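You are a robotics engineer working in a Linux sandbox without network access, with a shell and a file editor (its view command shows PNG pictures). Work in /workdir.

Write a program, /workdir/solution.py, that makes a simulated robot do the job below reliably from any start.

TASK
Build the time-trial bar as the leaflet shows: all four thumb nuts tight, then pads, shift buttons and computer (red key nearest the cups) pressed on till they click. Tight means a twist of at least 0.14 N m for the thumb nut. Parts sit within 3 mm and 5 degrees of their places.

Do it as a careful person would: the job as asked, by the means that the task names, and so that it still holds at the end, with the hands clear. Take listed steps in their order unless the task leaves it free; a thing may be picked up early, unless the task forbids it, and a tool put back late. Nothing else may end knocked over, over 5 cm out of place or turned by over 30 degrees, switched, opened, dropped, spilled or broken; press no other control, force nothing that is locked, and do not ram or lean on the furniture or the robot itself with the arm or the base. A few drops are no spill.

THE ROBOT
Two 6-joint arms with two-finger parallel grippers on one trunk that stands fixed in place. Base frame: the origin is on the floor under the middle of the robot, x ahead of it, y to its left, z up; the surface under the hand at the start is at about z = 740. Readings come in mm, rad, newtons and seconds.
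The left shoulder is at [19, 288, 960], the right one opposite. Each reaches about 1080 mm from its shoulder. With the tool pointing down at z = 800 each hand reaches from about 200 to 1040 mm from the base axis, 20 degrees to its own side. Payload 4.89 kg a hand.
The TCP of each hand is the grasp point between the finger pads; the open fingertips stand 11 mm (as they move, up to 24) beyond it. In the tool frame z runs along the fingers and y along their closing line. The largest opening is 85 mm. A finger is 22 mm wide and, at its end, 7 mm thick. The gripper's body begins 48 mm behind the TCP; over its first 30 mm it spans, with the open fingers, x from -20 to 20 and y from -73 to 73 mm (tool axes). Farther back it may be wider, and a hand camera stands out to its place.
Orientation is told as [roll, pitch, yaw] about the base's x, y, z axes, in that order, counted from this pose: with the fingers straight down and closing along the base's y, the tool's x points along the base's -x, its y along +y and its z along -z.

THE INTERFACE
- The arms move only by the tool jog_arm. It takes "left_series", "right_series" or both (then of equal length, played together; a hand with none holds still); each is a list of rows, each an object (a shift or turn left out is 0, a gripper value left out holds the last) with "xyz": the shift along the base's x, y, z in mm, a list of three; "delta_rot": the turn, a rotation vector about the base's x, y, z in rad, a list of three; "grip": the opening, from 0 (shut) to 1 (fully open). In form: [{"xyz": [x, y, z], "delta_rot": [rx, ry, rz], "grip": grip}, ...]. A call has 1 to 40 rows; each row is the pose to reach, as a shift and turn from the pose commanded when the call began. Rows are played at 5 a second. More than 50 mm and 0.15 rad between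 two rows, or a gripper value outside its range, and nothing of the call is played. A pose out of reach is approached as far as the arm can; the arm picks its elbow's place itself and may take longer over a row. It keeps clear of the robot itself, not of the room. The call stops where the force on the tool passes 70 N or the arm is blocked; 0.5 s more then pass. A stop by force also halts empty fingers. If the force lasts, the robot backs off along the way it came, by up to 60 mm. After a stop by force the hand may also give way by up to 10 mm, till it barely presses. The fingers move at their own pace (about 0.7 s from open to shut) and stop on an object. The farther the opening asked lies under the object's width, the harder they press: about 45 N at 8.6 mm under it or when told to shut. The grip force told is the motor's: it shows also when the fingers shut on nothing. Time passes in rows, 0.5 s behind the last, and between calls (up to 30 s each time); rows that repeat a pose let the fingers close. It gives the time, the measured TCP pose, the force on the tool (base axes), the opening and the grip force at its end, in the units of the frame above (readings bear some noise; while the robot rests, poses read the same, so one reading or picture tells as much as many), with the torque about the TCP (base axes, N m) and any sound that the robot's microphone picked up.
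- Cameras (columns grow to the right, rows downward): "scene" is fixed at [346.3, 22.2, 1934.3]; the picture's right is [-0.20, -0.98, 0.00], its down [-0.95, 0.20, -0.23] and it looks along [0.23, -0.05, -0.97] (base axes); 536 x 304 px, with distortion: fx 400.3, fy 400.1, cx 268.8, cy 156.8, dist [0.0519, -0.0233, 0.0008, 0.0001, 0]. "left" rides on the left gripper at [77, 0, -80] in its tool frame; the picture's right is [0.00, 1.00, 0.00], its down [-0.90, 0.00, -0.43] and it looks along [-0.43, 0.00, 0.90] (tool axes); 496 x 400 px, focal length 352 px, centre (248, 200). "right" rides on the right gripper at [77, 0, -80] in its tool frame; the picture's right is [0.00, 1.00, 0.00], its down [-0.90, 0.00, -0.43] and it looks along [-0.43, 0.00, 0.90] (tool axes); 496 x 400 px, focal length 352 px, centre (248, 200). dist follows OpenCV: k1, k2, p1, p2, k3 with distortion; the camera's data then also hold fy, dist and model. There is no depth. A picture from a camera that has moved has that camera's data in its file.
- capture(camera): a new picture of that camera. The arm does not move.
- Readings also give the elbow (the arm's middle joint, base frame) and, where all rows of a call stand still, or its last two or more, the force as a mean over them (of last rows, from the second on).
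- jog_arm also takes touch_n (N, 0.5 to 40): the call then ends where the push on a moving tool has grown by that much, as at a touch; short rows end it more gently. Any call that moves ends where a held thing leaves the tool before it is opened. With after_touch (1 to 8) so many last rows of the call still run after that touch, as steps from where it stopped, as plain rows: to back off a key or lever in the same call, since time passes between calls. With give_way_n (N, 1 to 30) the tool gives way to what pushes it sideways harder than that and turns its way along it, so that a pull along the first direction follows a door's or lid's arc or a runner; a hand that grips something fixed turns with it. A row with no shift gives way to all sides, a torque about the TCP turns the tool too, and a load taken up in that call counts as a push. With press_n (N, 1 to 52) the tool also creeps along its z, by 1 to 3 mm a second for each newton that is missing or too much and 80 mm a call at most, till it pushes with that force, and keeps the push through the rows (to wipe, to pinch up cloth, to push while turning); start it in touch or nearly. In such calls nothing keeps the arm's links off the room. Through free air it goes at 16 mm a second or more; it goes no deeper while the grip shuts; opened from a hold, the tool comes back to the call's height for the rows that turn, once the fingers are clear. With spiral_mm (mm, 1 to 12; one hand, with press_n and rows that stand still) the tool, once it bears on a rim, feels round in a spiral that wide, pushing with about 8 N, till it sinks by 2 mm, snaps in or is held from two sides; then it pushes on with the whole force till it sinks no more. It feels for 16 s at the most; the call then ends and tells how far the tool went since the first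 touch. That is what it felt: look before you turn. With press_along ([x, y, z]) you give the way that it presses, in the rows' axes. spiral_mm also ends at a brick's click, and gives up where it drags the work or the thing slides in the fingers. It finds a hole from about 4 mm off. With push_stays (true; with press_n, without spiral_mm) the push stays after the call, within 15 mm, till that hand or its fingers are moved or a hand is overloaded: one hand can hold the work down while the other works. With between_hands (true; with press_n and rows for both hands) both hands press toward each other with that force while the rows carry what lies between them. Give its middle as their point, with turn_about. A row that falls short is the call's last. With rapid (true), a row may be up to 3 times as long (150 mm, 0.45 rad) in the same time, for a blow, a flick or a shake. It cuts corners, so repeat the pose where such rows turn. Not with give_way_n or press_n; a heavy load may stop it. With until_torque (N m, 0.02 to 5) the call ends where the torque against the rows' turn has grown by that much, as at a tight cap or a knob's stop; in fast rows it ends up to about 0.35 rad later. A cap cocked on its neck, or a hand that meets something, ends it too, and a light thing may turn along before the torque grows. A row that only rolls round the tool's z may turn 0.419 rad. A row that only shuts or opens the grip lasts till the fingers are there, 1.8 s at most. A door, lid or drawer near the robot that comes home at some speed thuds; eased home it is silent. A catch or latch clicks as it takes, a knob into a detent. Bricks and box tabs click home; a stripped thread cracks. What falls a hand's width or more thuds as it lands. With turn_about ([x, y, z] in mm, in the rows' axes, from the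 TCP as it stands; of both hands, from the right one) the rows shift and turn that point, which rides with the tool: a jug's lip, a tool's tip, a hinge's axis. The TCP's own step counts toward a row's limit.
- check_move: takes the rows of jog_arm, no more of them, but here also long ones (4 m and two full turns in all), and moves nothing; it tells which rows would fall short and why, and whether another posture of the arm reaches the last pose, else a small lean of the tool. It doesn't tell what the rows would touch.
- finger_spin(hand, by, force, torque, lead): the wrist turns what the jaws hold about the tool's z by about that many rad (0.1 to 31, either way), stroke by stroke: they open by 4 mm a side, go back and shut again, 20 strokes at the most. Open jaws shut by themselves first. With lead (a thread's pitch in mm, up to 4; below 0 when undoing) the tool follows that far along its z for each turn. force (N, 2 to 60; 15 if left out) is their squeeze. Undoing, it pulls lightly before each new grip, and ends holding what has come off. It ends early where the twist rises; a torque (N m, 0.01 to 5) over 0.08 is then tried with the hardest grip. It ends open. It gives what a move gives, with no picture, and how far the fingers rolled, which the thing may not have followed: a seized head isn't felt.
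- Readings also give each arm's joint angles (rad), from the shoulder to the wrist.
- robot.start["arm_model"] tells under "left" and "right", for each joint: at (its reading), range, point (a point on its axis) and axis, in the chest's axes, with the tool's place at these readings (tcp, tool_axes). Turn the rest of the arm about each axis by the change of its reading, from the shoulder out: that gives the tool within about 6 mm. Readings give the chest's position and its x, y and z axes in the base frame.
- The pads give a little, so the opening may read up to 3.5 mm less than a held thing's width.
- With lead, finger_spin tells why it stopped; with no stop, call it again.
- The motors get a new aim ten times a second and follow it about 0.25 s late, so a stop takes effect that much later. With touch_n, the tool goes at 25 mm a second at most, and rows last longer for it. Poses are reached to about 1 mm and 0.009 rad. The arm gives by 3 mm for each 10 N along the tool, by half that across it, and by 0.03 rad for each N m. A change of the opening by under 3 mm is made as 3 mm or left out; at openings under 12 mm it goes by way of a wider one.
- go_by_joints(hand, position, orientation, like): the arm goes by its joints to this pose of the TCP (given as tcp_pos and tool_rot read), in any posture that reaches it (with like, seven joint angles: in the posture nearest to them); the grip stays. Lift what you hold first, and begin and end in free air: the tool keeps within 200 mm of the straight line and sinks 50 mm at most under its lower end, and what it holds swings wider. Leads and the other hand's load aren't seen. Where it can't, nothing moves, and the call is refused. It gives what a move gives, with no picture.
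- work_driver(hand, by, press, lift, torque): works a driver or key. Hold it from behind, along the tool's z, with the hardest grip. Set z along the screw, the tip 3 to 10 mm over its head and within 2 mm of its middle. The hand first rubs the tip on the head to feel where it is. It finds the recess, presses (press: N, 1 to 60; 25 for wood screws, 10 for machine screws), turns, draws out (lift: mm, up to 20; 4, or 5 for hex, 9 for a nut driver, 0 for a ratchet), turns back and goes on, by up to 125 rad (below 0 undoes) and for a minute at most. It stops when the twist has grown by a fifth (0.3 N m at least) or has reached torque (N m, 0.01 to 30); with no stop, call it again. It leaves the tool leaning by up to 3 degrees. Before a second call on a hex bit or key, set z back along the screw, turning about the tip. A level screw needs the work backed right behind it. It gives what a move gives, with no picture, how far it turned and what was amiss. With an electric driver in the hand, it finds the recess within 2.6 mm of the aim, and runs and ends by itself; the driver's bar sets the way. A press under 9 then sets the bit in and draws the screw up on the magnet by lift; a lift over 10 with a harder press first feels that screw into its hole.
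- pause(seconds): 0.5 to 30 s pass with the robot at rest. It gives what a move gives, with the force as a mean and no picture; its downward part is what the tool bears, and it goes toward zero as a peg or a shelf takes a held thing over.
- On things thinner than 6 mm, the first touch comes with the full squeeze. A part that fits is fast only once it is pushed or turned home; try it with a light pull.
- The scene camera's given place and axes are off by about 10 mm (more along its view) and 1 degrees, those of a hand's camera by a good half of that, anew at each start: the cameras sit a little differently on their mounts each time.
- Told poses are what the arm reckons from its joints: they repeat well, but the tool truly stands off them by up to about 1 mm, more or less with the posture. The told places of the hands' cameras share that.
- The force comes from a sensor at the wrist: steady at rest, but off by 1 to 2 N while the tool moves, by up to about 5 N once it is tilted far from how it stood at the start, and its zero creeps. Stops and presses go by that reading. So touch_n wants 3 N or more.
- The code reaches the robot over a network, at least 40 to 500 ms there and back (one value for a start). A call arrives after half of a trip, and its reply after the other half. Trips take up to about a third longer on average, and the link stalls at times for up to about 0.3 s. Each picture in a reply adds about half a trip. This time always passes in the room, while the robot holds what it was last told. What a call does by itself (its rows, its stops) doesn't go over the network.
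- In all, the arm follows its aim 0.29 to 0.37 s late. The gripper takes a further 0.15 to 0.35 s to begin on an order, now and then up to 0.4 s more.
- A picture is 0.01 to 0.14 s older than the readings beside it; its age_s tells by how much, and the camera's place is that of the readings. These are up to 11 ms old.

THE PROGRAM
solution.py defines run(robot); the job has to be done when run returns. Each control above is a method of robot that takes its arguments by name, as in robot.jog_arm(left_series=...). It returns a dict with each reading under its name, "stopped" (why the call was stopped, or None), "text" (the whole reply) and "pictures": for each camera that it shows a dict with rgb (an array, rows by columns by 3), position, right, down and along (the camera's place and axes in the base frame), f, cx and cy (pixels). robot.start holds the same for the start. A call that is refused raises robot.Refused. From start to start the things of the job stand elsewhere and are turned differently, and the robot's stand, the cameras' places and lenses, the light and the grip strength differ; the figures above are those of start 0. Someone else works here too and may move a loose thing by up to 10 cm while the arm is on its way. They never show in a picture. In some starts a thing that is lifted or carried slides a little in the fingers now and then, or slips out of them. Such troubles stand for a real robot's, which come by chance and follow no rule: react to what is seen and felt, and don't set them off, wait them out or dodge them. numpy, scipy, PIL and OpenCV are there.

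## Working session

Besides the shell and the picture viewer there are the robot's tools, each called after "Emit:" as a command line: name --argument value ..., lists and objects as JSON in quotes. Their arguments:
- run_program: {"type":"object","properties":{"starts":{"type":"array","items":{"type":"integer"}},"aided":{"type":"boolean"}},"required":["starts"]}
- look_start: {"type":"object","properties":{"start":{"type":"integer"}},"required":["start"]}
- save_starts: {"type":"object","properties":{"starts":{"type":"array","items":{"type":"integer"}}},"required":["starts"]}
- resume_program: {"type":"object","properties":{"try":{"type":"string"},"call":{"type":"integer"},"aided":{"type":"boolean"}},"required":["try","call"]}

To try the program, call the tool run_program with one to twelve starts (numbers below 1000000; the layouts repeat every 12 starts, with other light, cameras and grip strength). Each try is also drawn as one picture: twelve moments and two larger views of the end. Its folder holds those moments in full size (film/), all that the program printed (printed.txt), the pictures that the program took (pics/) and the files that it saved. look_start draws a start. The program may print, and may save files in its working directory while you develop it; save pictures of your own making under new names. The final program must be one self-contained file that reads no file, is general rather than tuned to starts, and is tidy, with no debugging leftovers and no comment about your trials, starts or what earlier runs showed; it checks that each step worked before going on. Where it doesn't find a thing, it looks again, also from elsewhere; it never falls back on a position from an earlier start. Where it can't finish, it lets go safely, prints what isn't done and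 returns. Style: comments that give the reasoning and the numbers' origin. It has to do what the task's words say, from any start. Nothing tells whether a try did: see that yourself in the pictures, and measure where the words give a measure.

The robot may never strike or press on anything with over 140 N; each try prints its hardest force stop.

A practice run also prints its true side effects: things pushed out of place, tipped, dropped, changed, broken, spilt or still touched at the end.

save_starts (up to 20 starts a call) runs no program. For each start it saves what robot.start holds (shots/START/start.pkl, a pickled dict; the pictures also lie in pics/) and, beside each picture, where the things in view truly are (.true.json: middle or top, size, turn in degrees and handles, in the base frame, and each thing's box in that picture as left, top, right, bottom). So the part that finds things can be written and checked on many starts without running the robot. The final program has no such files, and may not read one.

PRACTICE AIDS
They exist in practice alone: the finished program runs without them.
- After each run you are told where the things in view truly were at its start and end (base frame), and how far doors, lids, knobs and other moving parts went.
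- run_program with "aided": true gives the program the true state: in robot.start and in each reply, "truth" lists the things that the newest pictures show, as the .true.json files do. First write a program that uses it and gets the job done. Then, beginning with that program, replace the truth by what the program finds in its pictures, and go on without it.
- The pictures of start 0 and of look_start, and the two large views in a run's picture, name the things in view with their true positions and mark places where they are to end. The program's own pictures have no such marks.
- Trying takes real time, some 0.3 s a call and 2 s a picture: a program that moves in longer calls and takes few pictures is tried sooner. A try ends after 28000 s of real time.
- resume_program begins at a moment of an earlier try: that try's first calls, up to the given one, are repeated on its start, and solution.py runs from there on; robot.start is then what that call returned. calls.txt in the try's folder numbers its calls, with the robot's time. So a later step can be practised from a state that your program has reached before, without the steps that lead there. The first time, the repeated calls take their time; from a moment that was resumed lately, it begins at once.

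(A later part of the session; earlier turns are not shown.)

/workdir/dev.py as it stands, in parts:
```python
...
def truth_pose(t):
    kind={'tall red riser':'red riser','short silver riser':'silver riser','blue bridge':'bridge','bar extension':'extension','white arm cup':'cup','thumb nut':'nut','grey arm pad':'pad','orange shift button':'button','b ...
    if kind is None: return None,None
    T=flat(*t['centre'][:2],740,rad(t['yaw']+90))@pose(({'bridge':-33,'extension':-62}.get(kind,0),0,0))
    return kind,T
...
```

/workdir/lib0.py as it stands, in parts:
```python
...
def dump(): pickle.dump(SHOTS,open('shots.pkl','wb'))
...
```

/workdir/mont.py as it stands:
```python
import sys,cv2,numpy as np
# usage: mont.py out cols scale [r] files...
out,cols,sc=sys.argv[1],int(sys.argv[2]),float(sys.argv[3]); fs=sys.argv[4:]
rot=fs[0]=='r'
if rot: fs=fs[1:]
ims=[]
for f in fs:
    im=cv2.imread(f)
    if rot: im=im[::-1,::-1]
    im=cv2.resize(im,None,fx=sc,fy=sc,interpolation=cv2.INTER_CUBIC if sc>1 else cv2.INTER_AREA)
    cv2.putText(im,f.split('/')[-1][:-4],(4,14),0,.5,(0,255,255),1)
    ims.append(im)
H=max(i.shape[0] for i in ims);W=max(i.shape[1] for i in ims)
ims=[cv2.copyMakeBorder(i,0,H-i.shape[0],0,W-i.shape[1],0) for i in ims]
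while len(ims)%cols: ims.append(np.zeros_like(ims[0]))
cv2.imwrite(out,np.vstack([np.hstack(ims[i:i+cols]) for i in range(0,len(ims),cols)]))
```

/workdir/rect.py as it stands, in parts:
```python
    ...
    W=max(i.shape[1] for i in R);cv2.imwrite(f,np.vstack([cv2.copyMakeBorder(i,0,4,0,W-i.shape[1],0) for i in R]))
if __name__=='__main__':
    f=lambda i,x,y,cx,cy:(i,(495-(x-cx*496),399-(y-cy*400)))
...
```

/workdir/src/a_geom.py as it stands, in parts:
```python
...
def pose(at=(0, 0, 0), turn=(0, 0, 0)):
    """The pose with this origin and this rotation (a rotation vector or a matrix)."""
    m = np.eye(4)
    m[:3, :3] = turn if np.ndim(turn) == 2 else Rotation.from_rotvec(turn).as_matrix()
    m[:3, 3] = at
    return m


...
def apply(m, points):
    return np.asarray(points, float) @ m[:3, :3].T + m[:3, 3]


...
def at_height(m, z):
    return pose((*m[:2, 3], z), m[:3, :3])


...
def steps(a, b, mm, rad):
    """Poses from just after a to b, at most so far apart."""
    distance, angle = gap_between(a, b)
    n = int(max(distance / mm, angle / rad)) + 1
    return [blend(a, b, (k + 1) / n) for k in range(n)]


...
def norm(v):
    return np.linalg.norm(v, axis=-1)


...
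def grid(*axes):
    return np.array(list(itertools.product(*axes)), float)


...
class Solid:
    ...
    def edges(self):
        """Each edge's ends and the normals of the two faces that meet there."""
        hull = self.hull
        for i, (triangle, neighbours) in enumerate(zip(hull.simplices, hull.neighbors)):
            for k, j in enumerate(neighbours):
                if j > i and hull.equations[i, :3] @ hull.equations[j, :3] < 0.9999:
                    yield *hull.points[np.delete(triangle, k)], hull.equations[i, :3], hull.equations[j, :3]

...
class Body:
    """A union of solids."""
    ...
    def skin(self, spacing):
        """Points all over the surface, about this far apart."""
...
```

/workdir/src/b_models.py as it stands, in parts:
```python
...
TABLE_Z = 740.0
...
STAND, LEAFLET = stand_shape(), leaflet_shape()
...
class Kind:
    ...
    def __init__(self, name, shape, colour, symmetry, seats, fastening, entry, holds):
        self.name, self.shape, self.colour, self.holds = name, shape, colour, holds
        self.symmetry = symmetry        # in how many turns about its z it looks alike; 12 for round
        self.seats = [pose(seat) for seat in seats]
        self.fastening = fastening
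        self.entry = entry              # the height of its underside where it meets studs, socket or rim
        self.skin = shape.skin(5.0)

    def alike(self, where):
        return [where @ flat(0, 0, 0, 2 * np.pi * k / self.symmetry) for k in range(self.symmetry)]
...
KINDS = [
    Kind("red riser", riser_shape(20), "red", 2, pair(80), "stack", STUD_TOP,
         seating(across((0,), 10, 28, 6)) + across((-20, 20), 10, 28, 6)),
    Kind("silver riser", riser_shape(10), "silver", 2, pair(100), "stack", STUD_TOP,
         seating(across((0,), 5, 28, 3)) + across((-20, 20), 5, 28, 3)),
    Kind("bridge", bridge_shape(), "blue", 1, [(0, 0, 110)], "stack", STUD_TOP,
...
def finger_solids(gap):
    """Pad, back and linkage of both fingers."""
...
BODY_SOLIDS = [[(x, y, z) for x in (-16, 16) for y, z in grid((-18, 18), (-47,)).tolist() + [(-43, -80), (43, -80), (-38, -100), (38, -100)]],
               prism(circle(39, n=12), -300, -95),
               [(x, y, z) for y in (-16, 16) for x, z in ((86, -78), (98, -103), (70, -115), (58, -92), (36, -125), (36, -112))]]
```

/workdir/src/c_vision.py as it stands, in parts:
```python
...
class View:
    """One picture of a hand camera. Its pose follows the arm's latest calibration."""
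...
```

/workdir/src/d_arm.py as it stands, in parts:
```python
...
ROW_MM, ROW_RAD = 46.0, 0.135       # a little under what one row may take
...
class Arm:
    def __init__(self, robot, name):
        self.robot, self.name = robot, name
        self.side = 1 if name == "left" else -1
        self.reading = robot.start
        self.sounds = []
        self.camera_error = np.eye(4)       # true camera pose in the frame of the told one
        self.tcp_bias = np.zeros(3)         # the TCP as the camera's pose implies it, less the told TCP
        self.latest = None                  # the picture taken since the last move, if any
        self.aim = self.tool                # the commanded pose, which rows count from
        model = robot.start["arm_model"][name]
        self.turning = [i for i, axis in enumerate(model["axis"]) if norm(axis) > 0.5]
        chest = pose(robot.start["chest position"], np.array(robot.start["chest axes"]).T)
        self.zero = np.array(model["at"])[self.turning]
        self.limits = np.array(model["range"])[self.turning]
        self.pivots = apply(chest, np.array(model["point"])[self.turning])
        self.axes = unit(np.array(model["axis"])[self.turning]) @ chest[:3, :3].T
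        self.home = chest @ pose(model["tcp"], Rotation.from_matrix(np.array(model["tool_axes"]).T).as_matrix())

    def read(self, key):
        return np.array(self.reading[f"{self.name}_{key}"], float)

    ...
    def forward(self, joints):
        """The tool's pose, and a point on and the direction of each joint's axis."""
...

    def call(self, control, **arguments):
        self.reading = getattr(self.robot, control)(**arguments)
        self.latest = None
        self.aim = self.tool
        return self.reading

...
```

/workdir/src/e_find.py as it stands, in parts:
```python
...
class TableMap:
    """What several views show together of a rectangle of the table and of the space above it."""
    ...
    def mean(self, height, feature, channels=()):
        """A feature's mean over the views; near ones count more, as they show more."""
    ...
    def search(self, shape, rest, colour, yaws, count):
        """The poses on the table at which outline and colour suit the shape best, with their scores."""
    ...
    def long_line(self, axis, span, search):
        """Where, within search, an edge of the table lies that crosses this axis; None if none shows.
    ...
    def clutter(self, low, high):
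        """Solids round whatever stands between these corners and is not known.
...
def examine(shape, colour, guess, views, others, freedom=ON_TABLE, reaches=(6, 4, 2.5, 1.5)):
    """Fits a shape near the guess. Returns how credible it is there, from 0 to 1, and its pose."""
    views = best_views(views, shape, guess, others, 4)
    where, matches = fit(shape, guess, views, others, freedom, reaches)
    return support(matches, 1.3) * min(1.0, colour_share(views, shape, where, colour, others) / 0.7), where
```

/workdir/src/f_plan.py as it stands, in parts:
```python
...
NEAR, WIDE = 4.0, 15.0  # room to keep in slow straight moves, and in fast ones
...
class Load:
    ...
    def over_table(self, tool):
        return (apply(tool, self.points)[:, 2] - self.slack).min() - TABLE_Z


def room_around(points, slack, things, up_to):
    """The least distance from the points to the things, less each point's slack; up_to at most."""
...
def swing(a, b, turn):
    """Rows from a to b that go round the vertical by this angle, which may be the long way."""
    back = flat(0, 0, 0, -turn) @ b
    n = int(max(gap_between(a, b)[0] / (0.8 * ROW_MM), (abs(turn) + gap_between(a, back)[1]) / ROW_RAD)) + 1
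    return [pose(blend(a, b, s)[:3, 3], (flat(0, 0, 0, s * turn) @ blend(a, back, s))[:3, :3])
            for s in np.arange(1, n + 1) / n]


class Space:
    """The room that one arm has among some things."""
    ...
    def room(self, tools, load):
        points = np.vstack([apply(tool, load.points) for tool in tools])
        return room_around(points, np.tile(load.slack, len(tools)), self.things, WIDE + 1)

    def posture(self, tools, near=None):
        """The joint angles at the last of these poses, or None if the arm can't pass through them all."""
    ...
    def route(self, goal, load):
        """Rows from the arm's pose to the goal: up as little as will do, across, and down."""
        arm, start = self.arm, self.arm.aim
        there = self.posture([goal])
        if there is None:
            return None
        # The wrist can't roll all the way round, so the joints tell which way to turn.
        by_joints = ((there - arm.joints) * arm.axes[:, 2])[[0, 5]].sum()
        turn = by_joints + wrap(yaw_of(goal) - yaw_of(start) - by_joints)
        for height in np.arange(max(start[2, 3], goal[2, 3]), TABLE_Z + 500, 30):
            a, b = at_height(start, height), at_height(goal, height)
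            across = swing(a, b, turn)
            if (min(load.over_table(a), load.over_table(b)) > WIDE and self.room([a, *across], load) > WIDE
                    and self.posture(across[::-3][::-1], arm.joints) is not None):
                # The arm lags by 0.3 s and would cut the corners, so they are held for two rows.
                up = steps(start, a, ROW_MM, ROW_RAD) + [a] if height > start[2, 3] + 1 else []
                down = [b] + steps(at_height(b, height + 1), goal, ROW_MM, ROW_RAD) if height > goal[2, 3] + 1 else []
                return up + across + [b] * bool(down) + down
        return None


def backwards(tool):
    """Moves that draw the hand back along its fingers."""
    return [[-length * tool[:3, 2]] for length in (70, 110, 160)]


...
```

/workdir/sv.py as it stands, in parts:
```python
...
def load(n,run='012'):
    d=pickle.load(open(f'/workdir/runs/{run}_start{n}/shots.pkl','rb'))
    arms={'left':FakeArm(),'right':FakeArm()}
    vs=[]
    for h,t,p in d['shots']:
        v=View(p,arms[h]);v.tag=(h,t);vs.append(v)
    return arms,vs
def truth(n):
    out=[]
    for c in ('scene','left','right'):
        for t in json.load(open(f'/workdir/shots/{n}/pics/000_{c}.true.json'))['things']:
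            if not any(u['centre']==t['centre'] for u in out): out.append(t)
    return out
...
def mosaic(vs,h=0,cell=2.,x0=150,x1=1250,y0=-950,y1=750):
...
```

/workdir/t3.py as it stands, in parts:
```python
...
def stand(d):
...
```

Emit:
run_program --starts '[0,2,4,6,7,8,10,11]'

```text
start 0: the program ran to its end; ended at 127 s after 60 calls; force stops 0; side effects: none; picture: runs/015_start0/film.png
truly, at the start (base frame, mm): tall red riser middle [627.0, 342.0, 750.0], turned 52.0 degrees; tall red riser middle [789.0, -478.0, 750.0], turned -94.0 degrees; short silver riser middle [861.0, 399.0, 745.0], turned 152.0 degrees; short silver riser middle [846.0, -350.0, 745.0], turned 50.0 degrees; blue bridge middle [798.0, -31.0, 746.0], turned -88.0 degrees; bar extension middle [720.0, 163.0, 782.0], turned 53.0 degrees; bar extension middle [692.0, -248.0, 782.0], turned -102.0 degrees; white arm cup middle [595.0, 485.0, 750.0], turned 14.0 degrees; white arm cup middle [626.0, -377.0, 750.0], turned -92.0 degrees; thumb nut middle [522.0, 166.0, 746.0], turned -84.0 degrees; thumb nut middle [582.0, -69.0, 746.0], turned 121.0 degrees; grey arm pad middle [751.0, 327.0, 750.0], turned -74.0 degrees; orange shift button middle [534.0, 20.0, 752.0], turned -177.0 degrees; thumb nut middle [544.0, -397.0, 746.0], turned -96.0 degrees; thumb nut middle [495.0, -53.0, 746.0], turned 158.0 degrees; grey arm pad middle [434.0, -249.0, 750.0], turned -122.0 degrees
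truly, at the end (base frame, mm): tall red riser middle [627.0, 342.0, 750.0], turned 52.0 degrees; tall red riser middle [789.0, -478.0, 750.0], turned -94.0 degrees; short silver riser middle [861.0, 399.0, 745.0], turned 152.0 degrees; short silver riser middle [846.0, -350.0, 745.0], turned 50.0 degrees; blue bridge middle [798.0, -31.0, 746.0], turned -88.0 degrees; bar extension middle [720.0, 163.0, 782.0], turned 53.0 degrees; bar extension middle [692.0, -248.0, 782.0], turned -102.0 degrees; white arm cup middle [595.0, 485.0, 750.0], turned 14.0 degrees; white arm cup middle [626.0, -377.0, 750.0], turned -92.0 degrees; thumb nut middle [522.0, 166.0, 746.0], turned -84.0 degrees; thumb nut middle [582.0, -69.0, 746.0], turned 121.0 degrees; grey arm pad middle [751.0, 327.0, 750.0], turned -74.0 degrees; orange shift button middle [534.0, 20.0, 752.0], turned -177.0 degrees; thumb nut middle [544.0, -397.0, 746.0], turned -96.0 degrees; thumb nut middle [495.0, -53.0, 746.0], turned 158.0 degrees; grey arm pad middle [434.0, -249.0, 750.0], turned -122.0 degrees

start 2: the program ran to its end; ended at 114 s after 60 calls; force stops 0; side effects: none; picture: runs/015_start2/film.png
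truly, at the start (base frame, mm): tall red riser middle [448.0, 157.0, 750.0], turned 12.0 degrees; tall red riser middle [444.0, -339.0, 750.0], turned -16.0 degrees; short silver riser middle [439.0, 488.0, 745.0], turned -131.0 degrees; short silver riser middle [659.0, -369.0, 745.0], turned 127.0 degrees; blue bridge middle [673.0, 21.0, 746.0], turned 4.0 degrees; bar extension middle [620.0, 354.0, 782.0], turned -92.0 degrees; bar extension middle [603.0, -132.0, 782.0], turned 109.0 degrees; white arm cup middle [340.0, 283.0, 750.0], turned -22.0 degrees; white arm cup middle [385.0, -175.0, 750.0], turned -36.0 degrees; thumb nut middle [477.0, 61.0, 746.0], turned -137.0 degrees; thumb nut middle [642.0, 146.0, 746.0], turned -175.0 degrees; grey arm pad middle [703.0, 459.0, 750.0], turned 155.0 degrees; orange shift button middle [536.0, 468.0, 752.0], turned -170.0 degrees; thumb nut middle [486.0, -45.0, 746.0], turned 114.0 degrees; thumb nut middle [486.0, -223.0, 746.0], turned -35.0 degrees; grey arm pad middle [652.0, -253.0, 750.0], turned -127.0 degrees
truly, at the end (base frame, mm): tall red riser middle [448.0, 157.0, 750.0], turned 12.0 degrees; tall red riser middle [444.0, -339.0, 750.0], turned -16.0 degrees; short silver riser middle [439.0, 488.0, 745.0], turned -131.0 degrees; short silver riser middle [659.0, -369.0, 745.0], turned 127.0 degrees; blue bridge middle [673.0, 21.0, 746.0], turned 4.0 degrees; bar extension middle [620.0, 354.0, 782.0], turned -92.0 degrees; bar extension middle [603.0, -132.0, 782.0], turned 109.0 degrees; white arm cup middle [340.0, 283.0, 750.0], turned -22.0 degrees; white arm cup middle [385.0, -175.0, 750.0], turned -36.0 degrees; thumb nut middle [477.0, 61.0, 746.0], turned -137.0 degrees; thumb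 nut middle [642.0, 146.0, 746.0], turned -175.0 degrees; grey arm pad middle [703.0, 459.0, 750.0], turned 155.0 degrees; orange shift button middle [536.0, 468.0, 752.0], turned -170.0 degrees; thumb nut middle [486.0, -45.0, 746.0], turned 114.0 degrees; thumb nut middle [486.0, -223.0, 746.0], turned -35.0 degrees; grey arm pad middle [652.0, -253.0, 750.0], turned -127.0 degrees

start 4: the program ran to its end; ended at 115 s after 60 calls; force stops 0; side effects: none; picture: runs/015_start4/film.png
truly, at the start (base frame, mm): tall red riser middle [970.0, 417.0, 750.0], turned 106.0 degrees; tall red riser middle [860.0, -272.0, 750.0], turned 76.0 degrees; short silver riser middle [728.0, 421.0, 745.0], turned 143.0 degrees; short silver riser middle [739.0, -340.0, 745.0], turned -21.0 degrees; blue bridge middle [810.0, 101.0, 746.0], turned -76.0 degrees; bar extension middle [538.0, 145.0, 782.0], turned 176.0 degrees; bar extension middle [476.0, -140.0, 782.0], turned -11.0 degrees; white arm cup middle [663.0, 272.0, 750.0], turned -138.0 degrees; white arm cup middle [626.0, -346.0, 750.0], turned -90.0 degrees; thumb nut middle [519.0, 309.0, 746.0], turned 141.0 degrees; thumb nut middle [864.0, 349.0, 746.0], turned -138.0 degrees; grey arm pad middle [833.0, 262.0, 750.0], turned 24.0 degrees; thumb nut middle [886.0, -120.0, 746.0], turned -144.0 degrees; thumb nut middle [593.0, 25.0, 746.0], turned -126.0 degrees; grey arm pad middle [773.0, -107.0, 750.0], turned 168.0 degrees; orange shift button middle [715.0, -261.0, 752.0], turned -84.0 degrees
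truly, at the end (base frame, mm): tall red riser middle [970.0, 417.0, 750.0], turned 106.0 degrees; tall red riser middle [860.0, -272.0, 750.0], turned 76.0 degrees; short silver riser middle [728.0, 421.0, 745.0], turned 143.0 degrees; short silver riser middle [739.0, -340.0, 745.0], turned -21.0 degrees; blue bridge middle [810.0, 101.0, 746.0], turned -76.0 degrees; bar extension middle [538.0, 145.0, 782.0], turned 176.0 degrees; bar extension middle [476.0, -140.0, 782.0], turned -11.0 degrees; white arm cup middle [663.0, 272.0, 750.0], turned -138.0 degrees; white arm cup middle [626.0, -346.0, 750.0], turned -90.0 degrees; thumb nut middle [519.0, 309.0, 746.0], turned 141.0 degrees; thumb nut middle [864.0, 349.0, 746.0], turned -138.0 degrees; grey arm pad middle [833.0, 262.0, 750.0], turned 24.0 degrees; thumb nut middle [886.0, -120.0, 746.0], turned -144.0 degrees; thumb nut middle [593.0, 25.0, 746.0], turned -126.0 degrees; grey arm pad middle [773.0, -107.0, 750.0], turned 168.0 degrees; orange shift button middle [715.0, -261.0, 752.0], turned -84.0 degrees

start 6: the program ran to its end; ended at 99 s after 51 calls; force stops 0; side effects: none; picture: runs/015_start6/film.png
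truly, at the start (base frame, mm): tall red riser middle [683.0, 335.0, 750.0], turned 82.0 degrees; tall red riser middle [713.0, -506.0, 750.0], turned -178.0 degrees; short silver riser middle [507.0, 147.0, 745.0], turned 37.0 degrees; short silver riser middle [515.0, -335.0, 745.0], turned -107.0 degrees; blue bridge middle [836.0, -98.0, 746.0], turned -90.0 degrees; bar extension middle [724.0, 140.0, 782.0], turned -67.0 degrees; bar extension middle [718.0, -273.0, 782.0], turned -102.0 degrees; white arm cup middle [775.0, 436.0, 750.0], turned 41.0 degrees; white arm cup middle [688.0, -389.0, 750.0], turned -8.0 degrees; thumb nut middle [629.0, -14.0, 746.0], turned -74.0 degrees; thumb nut middle [508.0, -24.0, 746.0], turned -51.0 degrees; grey arm pad middle [959.0, 274.0, 750.0], turned 9.0 degrees; orange shift button middle [792.0, 45.0, 752.0], turned -175.0 degrees; thumb nut middle [632.0, -175.0, 746.0], turned -162.0 degrees; thumb nut middle [485.0, -422.0, 746.0], turned -43.0 degrees; grey arm pad middle [796.0, -498.0, 750.0], turned 166.0 degrees
truly, at the end (base frame, mm): tall red riser middle [683.0, 335.0, 750.0], turned 82.0 degrees; tall red riser middle [713.0, -506.0, 750.0], turned -178.0 degrees; short silver riser middle [507.0, 147.0, 745.0], turned 37.0 degrees; short silver riser middle [515.0, -335.0, 745.0], turned -107.0 degrees; blue bridge middle [836.0, -98.0, 746.0], turned -90.0 degrees; bar extension middle [724.0, 140.0, 782.0], turned -67.0 degrees; bar extension middle [718.0, -273.0, 782.0], turned -102.0 degrees; white arm cup middle [775.0, 436.0, 750.0], turned 41.0 degrees; white arm cup middle [688.0, -389.0, 750.0], turned -8.0 degrees; thumb nut middle [629.0, -14.0, 746.0], turned -74.0 degrees;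 thumb nut middle [508.0, -24.0, 746.0], turned -51.0 degrees; grey arm pad middle [959.0, 274.0, 750.0], turned 9.0 degrees; orange shift button middle [792.0, 45.0, 752.0], turned -175.0 degrees; thumb nut middle [632.0, -175.0, 746.0], turned -162.0 degrees; thumb nut middle [485.0, -422.0, 746.0], turned -43.0 degrees; grey arm pad middle [796.0, -498.0, 750.0], turned 166.0 degrees
no route [ 630.   -87.5 1060. ]
no route [750.  -87.5 960. ]
no route [750.  -87.5 960. ]
no route [750.  -87.5 960. ]
no route [ 630.   -87.5 1060. ]

start 7: the program ran to its end; ended at 127 s after 60 calls; force stops 0; side effects: none; picture: runs/015_start7/film.png
truly, at the start (base frame, mm): tall red riser middle [486.0, 203.0, 750.0], turned -131.0 degrees; tall red riser middle [500.0, -195.0, 750.0], turned -51.0 degrees; short silver riser middle [853.0, 558.0, 745.0], turned -119.0 degrees; short silver riser middle [515.0, -322.0, 745.0], turned 12.0 degrees; blue bridge middle [783.0, 47.0, 746.0], turned -96.0 degrees; bar extension middle [764.0, 322.0, 782.0], turned -91.0 degrees; bar extension middle [722.0, -170.0, 782.0], turned -107.0 degrees; white arm cup middle [646.0, 525.0, 750.0], turned -19.0 degrees; white arm cup middle [455.0, -15.0, 750.0], turned 124.0 degrees; thumb nut middle [453.0, 355.0, 746.0], turned -28.0 degrees; thumb nut middle [635.0, 273.0, 746.0], turned 38.0 degrees; grey arm pad middle [858.0, 464.0, 750.0], turned -69.0 degrees; orange shift button middle [705.0, 179.0, 752.0], turned 154.0 degrees; thumb nut middle [599.0, 166.0, 746.0], turned -57.0 degrees; thumb nut middle [853.0, -62.0, 746.0], turned -105.0 degrees; grey arm pad middle [764.0, -284.0, 750.0], turned -97.0 degrees
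truly, at the end (base frame, mm): tall red riser middle [486.0, 203.0, 750.0], turned -131.0 degrees; tall red riser middle [500.0, -195.0, 750.0], turned -51.0 degrees; short silver riser middle [853.0, 558.0, 745.0], turned -119.0 degrees; short silver riser middle [515.0, -322.0, 745.0], turned 12.0 degrees; blue bridge middle [783.0, 47.0, 746.0], turned -96.0 degrees; bar extension middle [764.0, 322.0, 782.0], turned -91.0 degrees; bar extension middle [722.0, -170.0, 782.0], turned -107.0 degrees; white arm cup middle [646.0, 525.0, 750.0], turned -19.0 degrees; white arm cup middle [455.0, -15.0, 750.0], turned 124.0 degrees; thumb nut middle [453.0, 355.0, 746.0], turned -28.0 degrees; thumb nut middle [635.0, 273.0, 746.0], turned 38.0 degrees; grey arm pad middle [858.0, 464.0, 750.0], turned -69.0 degrees; orange shift button middle [705.0, 179.0, 752.0], turned 154.0 degrees; thumb nut middle [599.0, 166.0, 746.0], turned -57.0 degrees; thumb nut middle [853.0, -62.0, 746.0], turned -105.0 degrees; grey arm pad middle [764.0, -284.0, 750.0], turned -97.0 degrees

start 8: the program ran to its end; ended at 134 s after 60 calls; force stops 0; side effects: none; picture: runs/015_start8/film.png
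truly, at the start (base frame, mm): tall red riser middle [727.0, 175.0, 750.0], turned -54.0 degrees; tall red riser middle [667.0, -229.0, 750.0], turned 167.0 degrees; short silver riser middle [619.0, 238.0, 745.0], turned -92.0 degrees; short silver riser middle [856.0, -475.0, 745.0], turned -106.0 degrees; blue bridge middle [732.0, -22.0, 746.0], turned -87.0 degrees; bar extension middle [583.0, 447.0, 782.0], turned -105.0 degrees; bar extension middle [675.0, -340.0, 782.0], turned -83.0 degrees; white arm cup middle [423.0, 180.0, 750.0], turned 6.0 degrees; white arm cup middle [394.0, -389.0, 750.0], turned 78.0 degrees; thumb nut middle [647.0, 147.0, 746.0], turned -169.0 degrees; thumb nut middle [508.0, -210.0, 746.0], turned 94.0 degrees; grey arm pad middle [804.0, 359.0, 750.0], turned 157.0 degrees; orange shift button middle [677.0, 308.0, 752.0], turned -49.0 degrees; thumb nut middle [560.0, 21.0, 746.0], turned -20.0 degrees; thumb nut middle [398.0, -279.0, 746.0], turned -25.0 degrees; grey arm pad middle [660.0, -423.0, 750.0], turned -92.0 degrees
truly, at the end (base frame, mm): tall red riser middle [727.0, 175.0, 750.0], turned -54.0 degrees; tall red riser middle [667.0, -229.0, 750.0], turned 167.0 degrees; short silver riser middle [619.0, 238.0, 745.0], turned -92.0 degrees; short silver riser middle [856.0, -475.0, 745.0], turned -106.0 degrees; blue bridge middle [732.0, -22.0, 746.0], turned -87.0 degrees; bar extension middle [583.0, 447.0, 782.0], turned -105.0 degrees; bar extension middle [675.0, -340.0, 782.0], turned -83.0 degrees; white arm cup middle [423.0, 180.0, 750.0], turned 6.0 degrees; white arm cup middle [394.0, -389.0, 750.0], turned 78.0 degrees; thumb nut middle [647.0, 147.0, 746.0], turned -169.0 degrees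; thumb nut middle [508.0, -210.0, 746.0], turned 94.0 degrees; grey arm pad middle [804.0, 359.0, 750.0], turned 157.0 degrees; orange shift button middle [677.0, 308.0, 752.0], turned -49.0 degrees; thumb nut middle [560.0, 21.0, 746.0], turned -20.0 degrees; thumb nut middle [398.0, -279.0, 746.0], turned -25.0 degrees; grey arm pad middle [660.0, -423.0, 750.0], turned -92.0 degrees

start 10: the program ran to its end; ended at 122 s after 60 calls; force stops 0; side effects: none; picture: runs/015_start10/film.png
truly, at the start (base frame, mm): tall red riser middle [792.0, 313.0, 750.0], turned 104.0 degrees; tall red riser middle [587.0, -428.0, 750.0], turned -45.0 degrees; short silver riser middle [718.0, 42.0, 745.0], turned -129.0 degrees; short silver riser middle [478.0, -505.0, 745.0], turned -23.0 degrees; blue bridge middle [681.0, -91.0, 746.0], turned -90.0 degrees; bar extension middle [443.0, 124.0, 782.0], turned 86.0 degrees; bar extension middle [646.0, -292.0, 782.0], turned -90.0 degrees; white arm cup middle [513.0, 334.0, 750.0], turned -98.0 degrees; white arm cup middle [333.0, -337.0, 750.0], turned -114.0 degrees; thumb nut middle [374.0, -59.0, 746.0], turned 131.0 degrees; thumb nut middle [612.0, 341.0, 746.0], turned 33.0 degrees; grey arm pad middle [704.0, 211.0, 750.0], turned -162.0 degrees; orange shift button middle [640.0, -218.0, 752.0], turned 55.0 degrees; thumb nut middle [512.0, -166.0, 746.0], turned -176.0 degrees; thumb nut middle [488.0, -278.0, 746.0], turned 116.0 degrees; grey arm pad middle [774.0, -469.0, 750.0], turned -74.0 degrees
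truly, at the end (base frame, mm): tall red riser middle [792.0, 313.0, 750.0], turned 104.0 degrees; tall red riser middle [587.0, -428.0, 750.0], turned -45.0 degrees; short silver riser middle [718.0, 42.0, 745.0], turned -129.0 degrees; short silver riser middle [478.0, -505.0, 745.0], turned -23.0 degrees; blue bridge middle [681.0, -91.0, 746.0], turned -90.0 degrees; bar extension middle [443.0, 124.0, 782.0], turned 86.0 degrees; bar extension middle [646.0, -292.0, 782.0], turned -90.0 degrees; white arm cup middle [513.0, 334.0, 750.0], turned -98.0 degrees; white arm cup middle [333.0, -337.0, 750.0], turned -114.0 degrees; thumb nut middle [374.0, -59.0, 746.0], turned 131.0 degrees; thumb nut middle [612.0, 341.0, 746.0], turned 33.0 degrees; grey arm pad middle [704.0, 211.0, 750.0], turned -162.0 degrees; orange shift button middle [640.0, -218.0, 752.0], turned 55.0 degrees; thumb nut middle [512.0, -166.0, 746.0], turned -176.0 degrees; thumb nut middle [488.0, -278.0, 746.0], turned 116.0 degrees; grey arm pad middle [774.0, -469.0, 750.0], turned -74.0 degrees

start 11: the program ran to its end; ended at 114 s after 60 calls; force stops 0; side effects: none; picture: runs/015_start11/film.png
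truly, at the start (base frame, mm): tall red riser middle [546.0, 392.0, 750.0], turned -103.0 degrees; tall red riser middle [477.0, -541.0, 750.0], turned 65.0 degrees; short silver riser middle [453.0, 477.0, 745.0], turned -142.0 degrees; short silver riser middle [752.0, -547.0, 745.0], turned -90.0 degrees; blue bridge middle [712.0, 75.0, 746.0], turned 24.0 degrees; bar extension middle [658.0, 225.0, 782.0], turned -93.0 degrees; bar extension middle [444.0, -158.0, 782.0], turned 73.0 degrees; white arm cup middle [609.0, 307.0, 750.0], turned -94.0 degrees; white arm cup middle [482.0, -383.0, 750.0], turned -155.0 degrees; thumb nut middle [541.0, 71.0, 746.0], turned -53.0 degrees; thumb nut middle [492.0, 171.0, 746.0], turned 42.0 degrees; grey arm pad middle [651.0, 438.0, 750.0], turned -30.0 degrees; orange shift button middle [795.0, 336.0, 752.0], turned -57.0 degrees; thumb nut middle [532.0, -6.0, 746.0], turned -173.0 degrees; thumb nut middle [580.0, -259.0, 746.0], turned -119.0 degrees; grey arm pad middle [927.0, -403.0, 750.0], turned -140.0 degrees
truly, at the end (base frame, mm): tall red riser middle [546.0, 392.0, 750.0], turned -103.0 degrees; tall red riser middle [477.0, -541.0, 750.0], turned 65.0 degrees; short silver riser middle [453.0, 477.0, 745.0], turned -142.0 degrees; short silver riser middle [752.0, -547.0, 745.0], turned -90.0 degrees; blue bridge middle [712.0, 75.0, 746.0], turned 24.0 degrees; bar extension middle [658.0, 225.0, 782.0], turned -93.0 degrees; bar extension middle [444.0, -158.0, 782.0], turned 73.0 degrees; white arm cup middle [609.0, 307.0, 750.0], turned -94.0 degrees; white arm cup middle [482.0, -383.0, 750.0], turned -155.0 degrees; thumb nut middle [541.0, 71.0, 746.0], turned -53.0 degrees; thumb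 nut middle [492.0, 171.0, 746.0], turned 42.0 degrees; grey arm pad middle [651.0, 438.0, 750.0], turned -30.0 degrees; orange shift button middle [795.0, 336.0, 752.0], turned -57.0 degrees; thumb nut middle [532.0, -6.0, 746.0], turned -173.0 degrees; thumb nut middle [580.0, -259.0, 746.0], turned -119.0 degrees; grey arm pad middle [927.0, -403.0, 750.0], turned -140.0 degrees
```

```bash
cd /workdir; cp runs/014_start1/shots.pkl /tmp/s1.pkl; mkdir -p runs/015_start1 runs/015_start9; cp runs/014_start1/shots.pkl runs/015_start1/; cp runs/014_start9/shots.pkl runs/015_start9/
python - <<'E'
s=open('/workdir/src/f_plan.py').read()
a=s.index('        for height in np.arange(max(start');b=s.index('def backwards')
s=s[:a]+'''        for height in np.arange(min(start[2, 3], goal[2, 3]), TABLE_Z + 500, 30):
            a, b = (at_height(end, max(end[2, 3], height)) for end in (start, goal))
            across = swing(a, b, turn)
            if (min(load.over_table(a), load.over_table(b)) > WIDE and self.room([a, *across], load) > WIDE
                    and self.posture(across[::-3][::-1], arm.joints) is not None):
                # The arm lags by 0.3 s and would cut the corners, so they are held for a moment.
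                up = steps(start, a, ROW_MM, ROW_RAD) + [a] if height > start[2, 3] else []
                down = [b, b] + steps(b, goal, ROW_MM, ROW_RAD) if height > goal[2, 3] else []
                return up + across + down
        return None


'''+s[b:]
open('/workdir/src/f_plan.py','w').write(s)
s=open('/workdir/src/d_arm.py').read()
s=s.replace('''        self.latest = None                  # the''','''        self.stand = None                   # the stand's pose as this arm sees it; the arms differ by 1 to 3 mm
        self.latest = None                  # the''')
s=s.replace('''    def call(self, control''','''    def body(self):
        """The hand and forearm where they are now, as a thing for the other arm to avoid."""
        pivots = self.forward(self.joints)[1]
        cube = 55 * grid((-1, 1), (-1, 1), (-1, 1))
        links = [np.r_[a + cube, b + cube] for a, b in zip(pivots[2:], pivots[3:])]
        return Body([apply(self.tool, s) for s in finger_solids(self.gap) + BODY_SOLIDS] + links), np.eye(4)

    def call(self, control''')
open('/workdir/src/d_arm.py','w').write(s)
s=open('/workdir/src/b_models.py').read()
s=s.replace('''        self.skin = shape.skin(5.0)
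''','''        self.skin = shape.skin(5.0)
        self.radius = norm(shape.corners[:, :2]).max()
''')
open('/workdir/src/b_models.py','w').write(s)
E
cat > src/g_scene.py <<'E'


# ---------------------------------------------------------------------------------------------
# The scene: what is known of the room and of where each part is
# ---------------------------------------------------------------------------------------------

REACH_LOW, REACH_HIGH = (180.0, -950.0), (1280.0, 950.0)    # nothing beyond can meet a hand


class Part:
    def __init__(self, kind):
        self.kind = kind
        self.pose = None        # where it lies loose; None while that isn't known
        self.seat = None        # its place on the stand, once it is mounted


class Scene:
    def __init__(self, arms):
        self.arms = arms
        self.parts = [Part(kind) for kind in KINDS for _ in kind.seats]
        self.leaflets, self.walls, self.clutter = [], [], []
        self.low, self.high = np.array(REACH_LOW), np.array(REACH_HIGH)     # the table's corners

    def loose(self):
        return [part for part in self.parts if part.pose is not None]

    def missing(self, kind=None):
        return [p for p in self.parts if p.pose is None and p.seat is None and kind in (None, p.kind)]

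    def built(self, arm):
        if arm.stand is None:
            return []
        return [(STAND, arm.stand)] + [(p.kind.shape, arm.stand @ p.seat) for p in self.parts if p.seat is not None]

    def shapes(self, arm, but=None):
        """All things of known shape, which may hide others in a picture."""
        return self.built(arm) + self.leaflets + [(p.kind.shape, p.pose) for p in self.loose() if p is not but]

    def space(self, arm, but=None):
        others = [other.body() for other in self.arms if other is not arm]
        return Space(arm, self.shapes(arm, but) + self.clutter + self.walls + others)

    def find_stand(self, views):
        table = TableMap(views, [], (300, -400), (1000, 400))
        found = table.search(STAND, np.eye(4), "black", np.radians(np.arange(-45, 46, 3)), 1)
        return found[0][1] if found and found[0][0] > 0.2 else None

    def find_room(self, views):
        """The leaflets and the table's edges. A wall is assumed on each edge but the front one."""
        arm = self.arms[0]
        x, y = arm.stand[:2, 3]
        self.leaflets = []
        for _ in range(3):
            table = TableMap(views, self.shapes(arm), (x + 100, -1100), (REACH_HIGH[0], 1100))
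            for score, guess in table.search(LEAFLET, np.eye(4), "white", np.radians(np.arange(-12, 13, 1.5)), 1):
                belief, where = examine(LEAFLET, "white", guess, views, self.shapes(arm), reaches=(12, 8, 4, 2))
                print("leaflet", round(score, 2), round(belief, 2), (where[:2, 3] - (x, y)).round())
                if score > 0.15 and belief > 0.4:
                    self.leaflets.append((LEAFLET, where))
                    break
            else:
                break
        table = TableMap(views, self.shapes(arm), REACH_LOW, REACH_HIGH)
        self.walls = []
        for axis, corner, sign in ((0, self.low, -1), (0, self.high, 1), (1, self.low, -1), (1, self.high, 1)):
            span = (self.low[0], self.high[0]) if axis else (y - 600, y + 600)
            edge = table.long_line(axis, span, (x, y)[axis] + sign * np.array([280, 1500]))
            print("edge", axis, sign, edge and round(edge - (x, y)[axis]), np.round(table.debug, 2))
            if edge is not None:
                corner[axis] = edge
                if (axis, sign) != (0, -1):
                    extent = [(-2000, 2000), (-2000, 2000), (0, 2500)]
                    extent[axis] = (edge, edge + sign * 1000)
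                    self.walls.append((Body([box(*extent)]), np.eye(4)))

    def find_clutter(self, views):
        table = TableMap(views, self.shapes(self.arms[0]), self.low, self.high)
        solids = table.clutter(self.low + 25, self.high - 25)
        self.clutter = [(Body([solid]), np.eye(4)) for solid in solids]

    def find_parts(self, views, low, high):
        """Looks for the missing parts between these corners."""
        arm = views[-1].arm
        known = self.shapes(arm)
        table = TableMap(views, known, np.maximum(low, self.low - 30), np.minimum(high, self.high + 30))
        found = []
        for kind in KINDS:
            if self.missing(kind):
                # Steps of yaw that move the far end by 5 mm.
                yaws = np.arange(0, 2 * np.pi / kind.symmetry, min(0.13, 5 / kind.radius)) if kind.symmetry < 12 else [0]
                for score, guess in table.search(kind.shape, np.eye(4), kind.colour, yaws, len(self.missing(kind)) + 4):
                    belief, where = examine(kind.shape, kind.colour, guess, views, known)
                    found.append((score * belief, score, belief, kind, where))
        self.debug = []
        for merit, score, belief, kind, where in sorted(found, key=lambda entry: -entry[0]):
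            free = room_around(apply(where, kind.shape.inside), np.zeros(len(kind.shape.inside)), self.shapes(arm), 1.0) > 0
            take = free and merit > 0.2 and bool(self.missing(kind))
            if free:
                self.debug.append((kind.name, score, belief, take, where))
            if take:
                self.missing(kind)[0].pose = where
E
python - <<'E'
s=open('/workdir/dev.py').read()
s=s.replace("'thumb nut':'nut'","'thumb nut':'thumb nut'").replace("'orange shift button':'button'","'orange shift button':'shift button'")
s+='''
KIND={k.name:k for k in KINDS}
SHAPES={k.name:k.shape for k in KINDS}
'''
open('/workdir/dev.py','w').write(s)
E
cat > t27.py <<'E'
from sv import *
import sys,gc
def mk(n):
    class R: start=pickle.load(open(f'/workdir/shots/{n}/start.pkl','rb'))
    return [Arm(R,h) for h in('left','right')]
if __name__=='__main__':
  for n in map(int,sys.argv[1:]):
    t0=time.time();A=mk(n);sc=Scene(A);d=pickle.load(open(f'runs/015_start{n}/shots.pkl','rb'));V=[]
    for h,t,p in d['shots']:
        v=View(p,A[h=='right']);v.tag=(h,t);V.append(v)
    S=sc.find_stand([v for v in V if v.tag[1]<7])
    for a in A:
        a.stand,m=fit(STAND,S,[v for v in V if v.arm is a and v.tag[1]<11],freedom=(30,30,1,.002,.002,.3),reaches=(20,14,10,6,4,3,2,1.5,1.5),calibrate=True)
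    print('==',n);sc.find_room([v for v in V if v.tag[1]<11]);t1=time.time()
    sc.find_parts(V,REACH_LOW,REACH_HIGH);t2=time.time()
    sc.find_clutter(V)
    TR=[truth_pose(t) for t in truth(n)]
    for k in KINDS:
        D=[d for d in sc.debug if d[0]==k.name];tk=[d for d in D if d[3]];rj=[d for d in D if not d[3]]
        e=lambda d:min([norm(d[4][:2,3]-U[:2,3]) for kk,U in TR if kk==k.name]+[999])
        if len(tk)<len(k.seats) or tk[-1][1]*tk[-1][2]<.4 or (rj and rj[0][1]*rj[0][2]>.18): print('  ',k.name,[f'{d[1]:.2f}/{d[2]:.2f} e{e(d):.0f}' for d in tk],'rej',[f'{d[1]:.2f}/{d[2]:.2f} e{e(d):.0f}' for d in rj[:1]])
    print('   unmatched truth',[(kk,U[:2,3]) for kk,U in TR if min([norm(p.pose[:2,3]-U[:2,3]) for p in sc.loose() if p.kind.name==kk]+[99])>4],'t',round(t1-t0),round(t2-t1),round(time.time()-t2))
    im=mosaic(V,h=8,cell=2.2,x0=200,x1=1200,y0=-950,y1=700)
    for b,_ in sc.clutter:
        c=b.corners;uv=np.c_[(700-c[:,1])/2.2,(1200-c[:,0])/2.2].astype(np.int32);h=c[:,2].max()-740
        cv2.polylines(im,[cv2.convexHull(uv)],True,(255,0,255) if h>45 else (0,255,0));cv2.putText(im,str(int(h)),tuple(uv.mean(0).astype(int)-[8,0]),0,.3,(0,255,255))
    cv2.imwrite(f'v/c{n}.png',im)
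    pickle.dump(dict(stand=[a.stand for a in A],err=[a.camera_error for a in A],poses=[p.pose for p in sc.parts],leaflets=[T for _,T in sc.leaflets],walls=[b.corners for b,_ in sc.walls],clutter=[b.corners for b,_ in sc.clutter],low=sc.low,high=sc.high),open(f'v/scene{n}.pkl','wb'))
    del V,sc,d;gc.collect()
E
python t27.py 0 1 2 4 7 > o1.txt 2>&1 & python t27.py 8 9 10 11 > o2.txt 2>&1; wait; cat o1.txt o2.txt | tr '\n' '|' | sed 's/|==/\n==/g; s/|   /\n   /g'
```

```text
== 0|leaflet 0.22 0.45 [246.  38.]|leaflet 0.09 0.25 [ 120. -213.]|edge 0 -1 -357 [0.84 0.16]|edge 0 1 436 [0.77 0.22]|edge 1 -1 None [0.23 0.16]|edge 1 1 598 [0.7  0.11]
   silver riser ['0.54/0.90 e0', '0.50/0.79 e1'] rej ['0.39/0.56 e480']
   thumb nut ['0.56/0.98 e1', '0.50/1.00 e1', '0.50/0.98 e1', '0.51/0.75 e1'] rej ['0.31/0.66 e213']
   unmatched truth [] t 23 13 3
== 1|leaflet 0.22 0.83 [243. -52.]|leaflet 0.1 0.24 [237. 367.]|edge 0 -1 -358 [0.83 0.19]|edge 0 1 437 [0.78 0.19]|edge 1 -1 None [0.18 0.12]|edge 1 1 597 [0.71 0.2 ]
   thumb nut ['0.57/0.93 e125', '0.54/0.95 e2', '0.52/0.94 e2', '0.52/0.89 e1'] rej ['0.31/0.64 e507']
   pad ['0.61/0.98 e1', '0.53/0.94 e2'] rej ['0.37/0.53 e265']
   unmatched truth [] t 9 11 3
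== 2|leaflet 0.29 0.48 [229.  19.]|leaflet 0.17 0.74 [ 237. -676.]|edge 0 -1 -358 [0.65 0.04]|edge 0 1 437 [0.8 0.1]|edge 1 -1 None [0.15 0.15]|edge 1 1 597 [0.61 0.23]
   thumb nut ['0.60/0.97 e1', '0.55/0.96 e0', '0.39/0.88 e0', '0.34/0.63 e626'] rej ['0.31/0.60 e603']
   pad ['0.62/0.74 e1', '0.49/0.81 e1'] rej ['0.29/0.48 e320']
   unmatched truth [('thumb nut', array([ 486., -223.]))] t 20 13 3
== 4|leaflet 0.15 0.8 [242.  12.]|edge 0 -1 -357 [0.9  0.16]|edge 0 1 None [0.35 0.1 ]|edge 1 -1 None [0.17 0.16]|edge 1 1 594 [0.64 0.09]
   silver riser ['0.75/0.98 e1', '0.54/0.73 e1'] rej ['0.45/0.43 e473']
   cup ['0.73/0.99 e1', '0.70/0.91 e1'] rej ['0.32/0.75 e440']
   pad ['0.57/0.77 e1', '0.50/0.72 e1'] rej ['0.31/0.40 e711']
   unmatched truth [] t 5 12 2
== 7|leaflet 0.21 0.92 [238.  -6.]|leaflet 0.12 0.29 [247. 416.]|edge 0 -1 -357 [0.89 0.18]|edge 0 1 435 [0.77 0.23]|edge 1 -1 None [0.2  0.12]|edge 1 1 599 [0.63 0.2 ]
   silver riser ['0.62/0.99 e1', '0.55/0.85 e2'] rej ['0.48/0.41 e429']
   cup ['0.65/0.84 e1', '0.58/0.68 e1'] rej ['0.25/0.42 e661']
   unmatched truth [] t 6 11 2
== 8|leaflet 0.31 0.84 [244.  -7.]|leaflet 0.11 0.09 [247. 408.]|edge 0 -1 -357 [0.73 0.14]|edge 0 1 435 [0.81 0.19]|edge 1 -1 None [0.2  0.17]|edge 1 1 600 [0.72 0.19]
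   thumb nut ['0.58/0.97 e1', '0.58/0.96 e1', '0.53/0.99 e1', '0.44/0.79 e1'] rej ['0.32/0.78 e403']
   pad ['0.61/0.94 e1', '0.47/0.75 e1'] rej ['0.33/0.74 e233']
   unmatched truth [] t 18 13 3
== 9|leaflet 0.32 0.76 [240.  -0.]|leaflet 0.11 0.21 [268. 422.]|edge 0 -1 -357 [0.78 0.15]|edge 0 1 435 [0.82 0.23]|edge 1 -1 None [0.27 0.25]|edge 1 1 596 [0.61 0.12]
   silver riser ['0.69/0.98 e1', '0.71/0.94 e1'] rej ['0.40/0.68 e443']
   thumb nut ['0.61/1.00 e1', '0.61/0.98 e1', '0.60/0.99 e0', '0.57/0.98 e1'] rej ['0.29/0.73 e629']
   pad ['0.62/0.96 e0', '0.51/0.62 e2'] rej ['0.34/0.53 e468']
   computer ['0.69/1.00 e999'] rej ['0.39/0.50 e999']
   unmatched truth [] t 8 12 3
== 10|leaflet 0.34 0.75 [240.  -4.]|leaflet 0.11 0.02 [249. 395.]|edge 0 -1 -355 [0.72 0.03]|edge 0 1 435 [0.85 0.19]|edge 1 -1 None [0.19 0.14]|edge 1 1 597 [0.71 0.15]
   silver riser ['0.50/0.85 e1', '0.46/0.77 e1'] rej ['0.52/0.40 e166']
   thumb nut ['0.59/0.97 e2', '0.48/0.98 e1', '0.38/0.89 e1', '0.40/0.55 e1'] rej ['0.31/0.68 e374']
   unmatched truth [] t 14 11 3
== 11|leaflet 0.29 0.48 [232.  32.]|leaflet 0.13 0.1 [ 238. -436.]|edge 0 -1 -358 [0.71 0.14]|edge 0 1 437 [0.83 0.14]|edge 1 -1 None [0.23 0.16]|edge 1 1 598 [0.65 0.3 ]
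   silver riser ['0.67/0.95 e0', '0.54/0.83 e1'] rej ['0.49/0.49 e272']
   pad ['0.50/0.82 e1', '0.54/0.62 e1'] rej ['0.35/0.66 e419']
   computer ['0.67/1.00 e999'] rej ['0.37/0.50 e999']
   unmatched truth [] t 9 12 3|
```

```bash
cd /workdir; python mont.py v/a.png 2 1 v/c0.png v/c2.png v/c4.png v/c8.png v/c10.png v/c11.png
```

```text
(no output)
```

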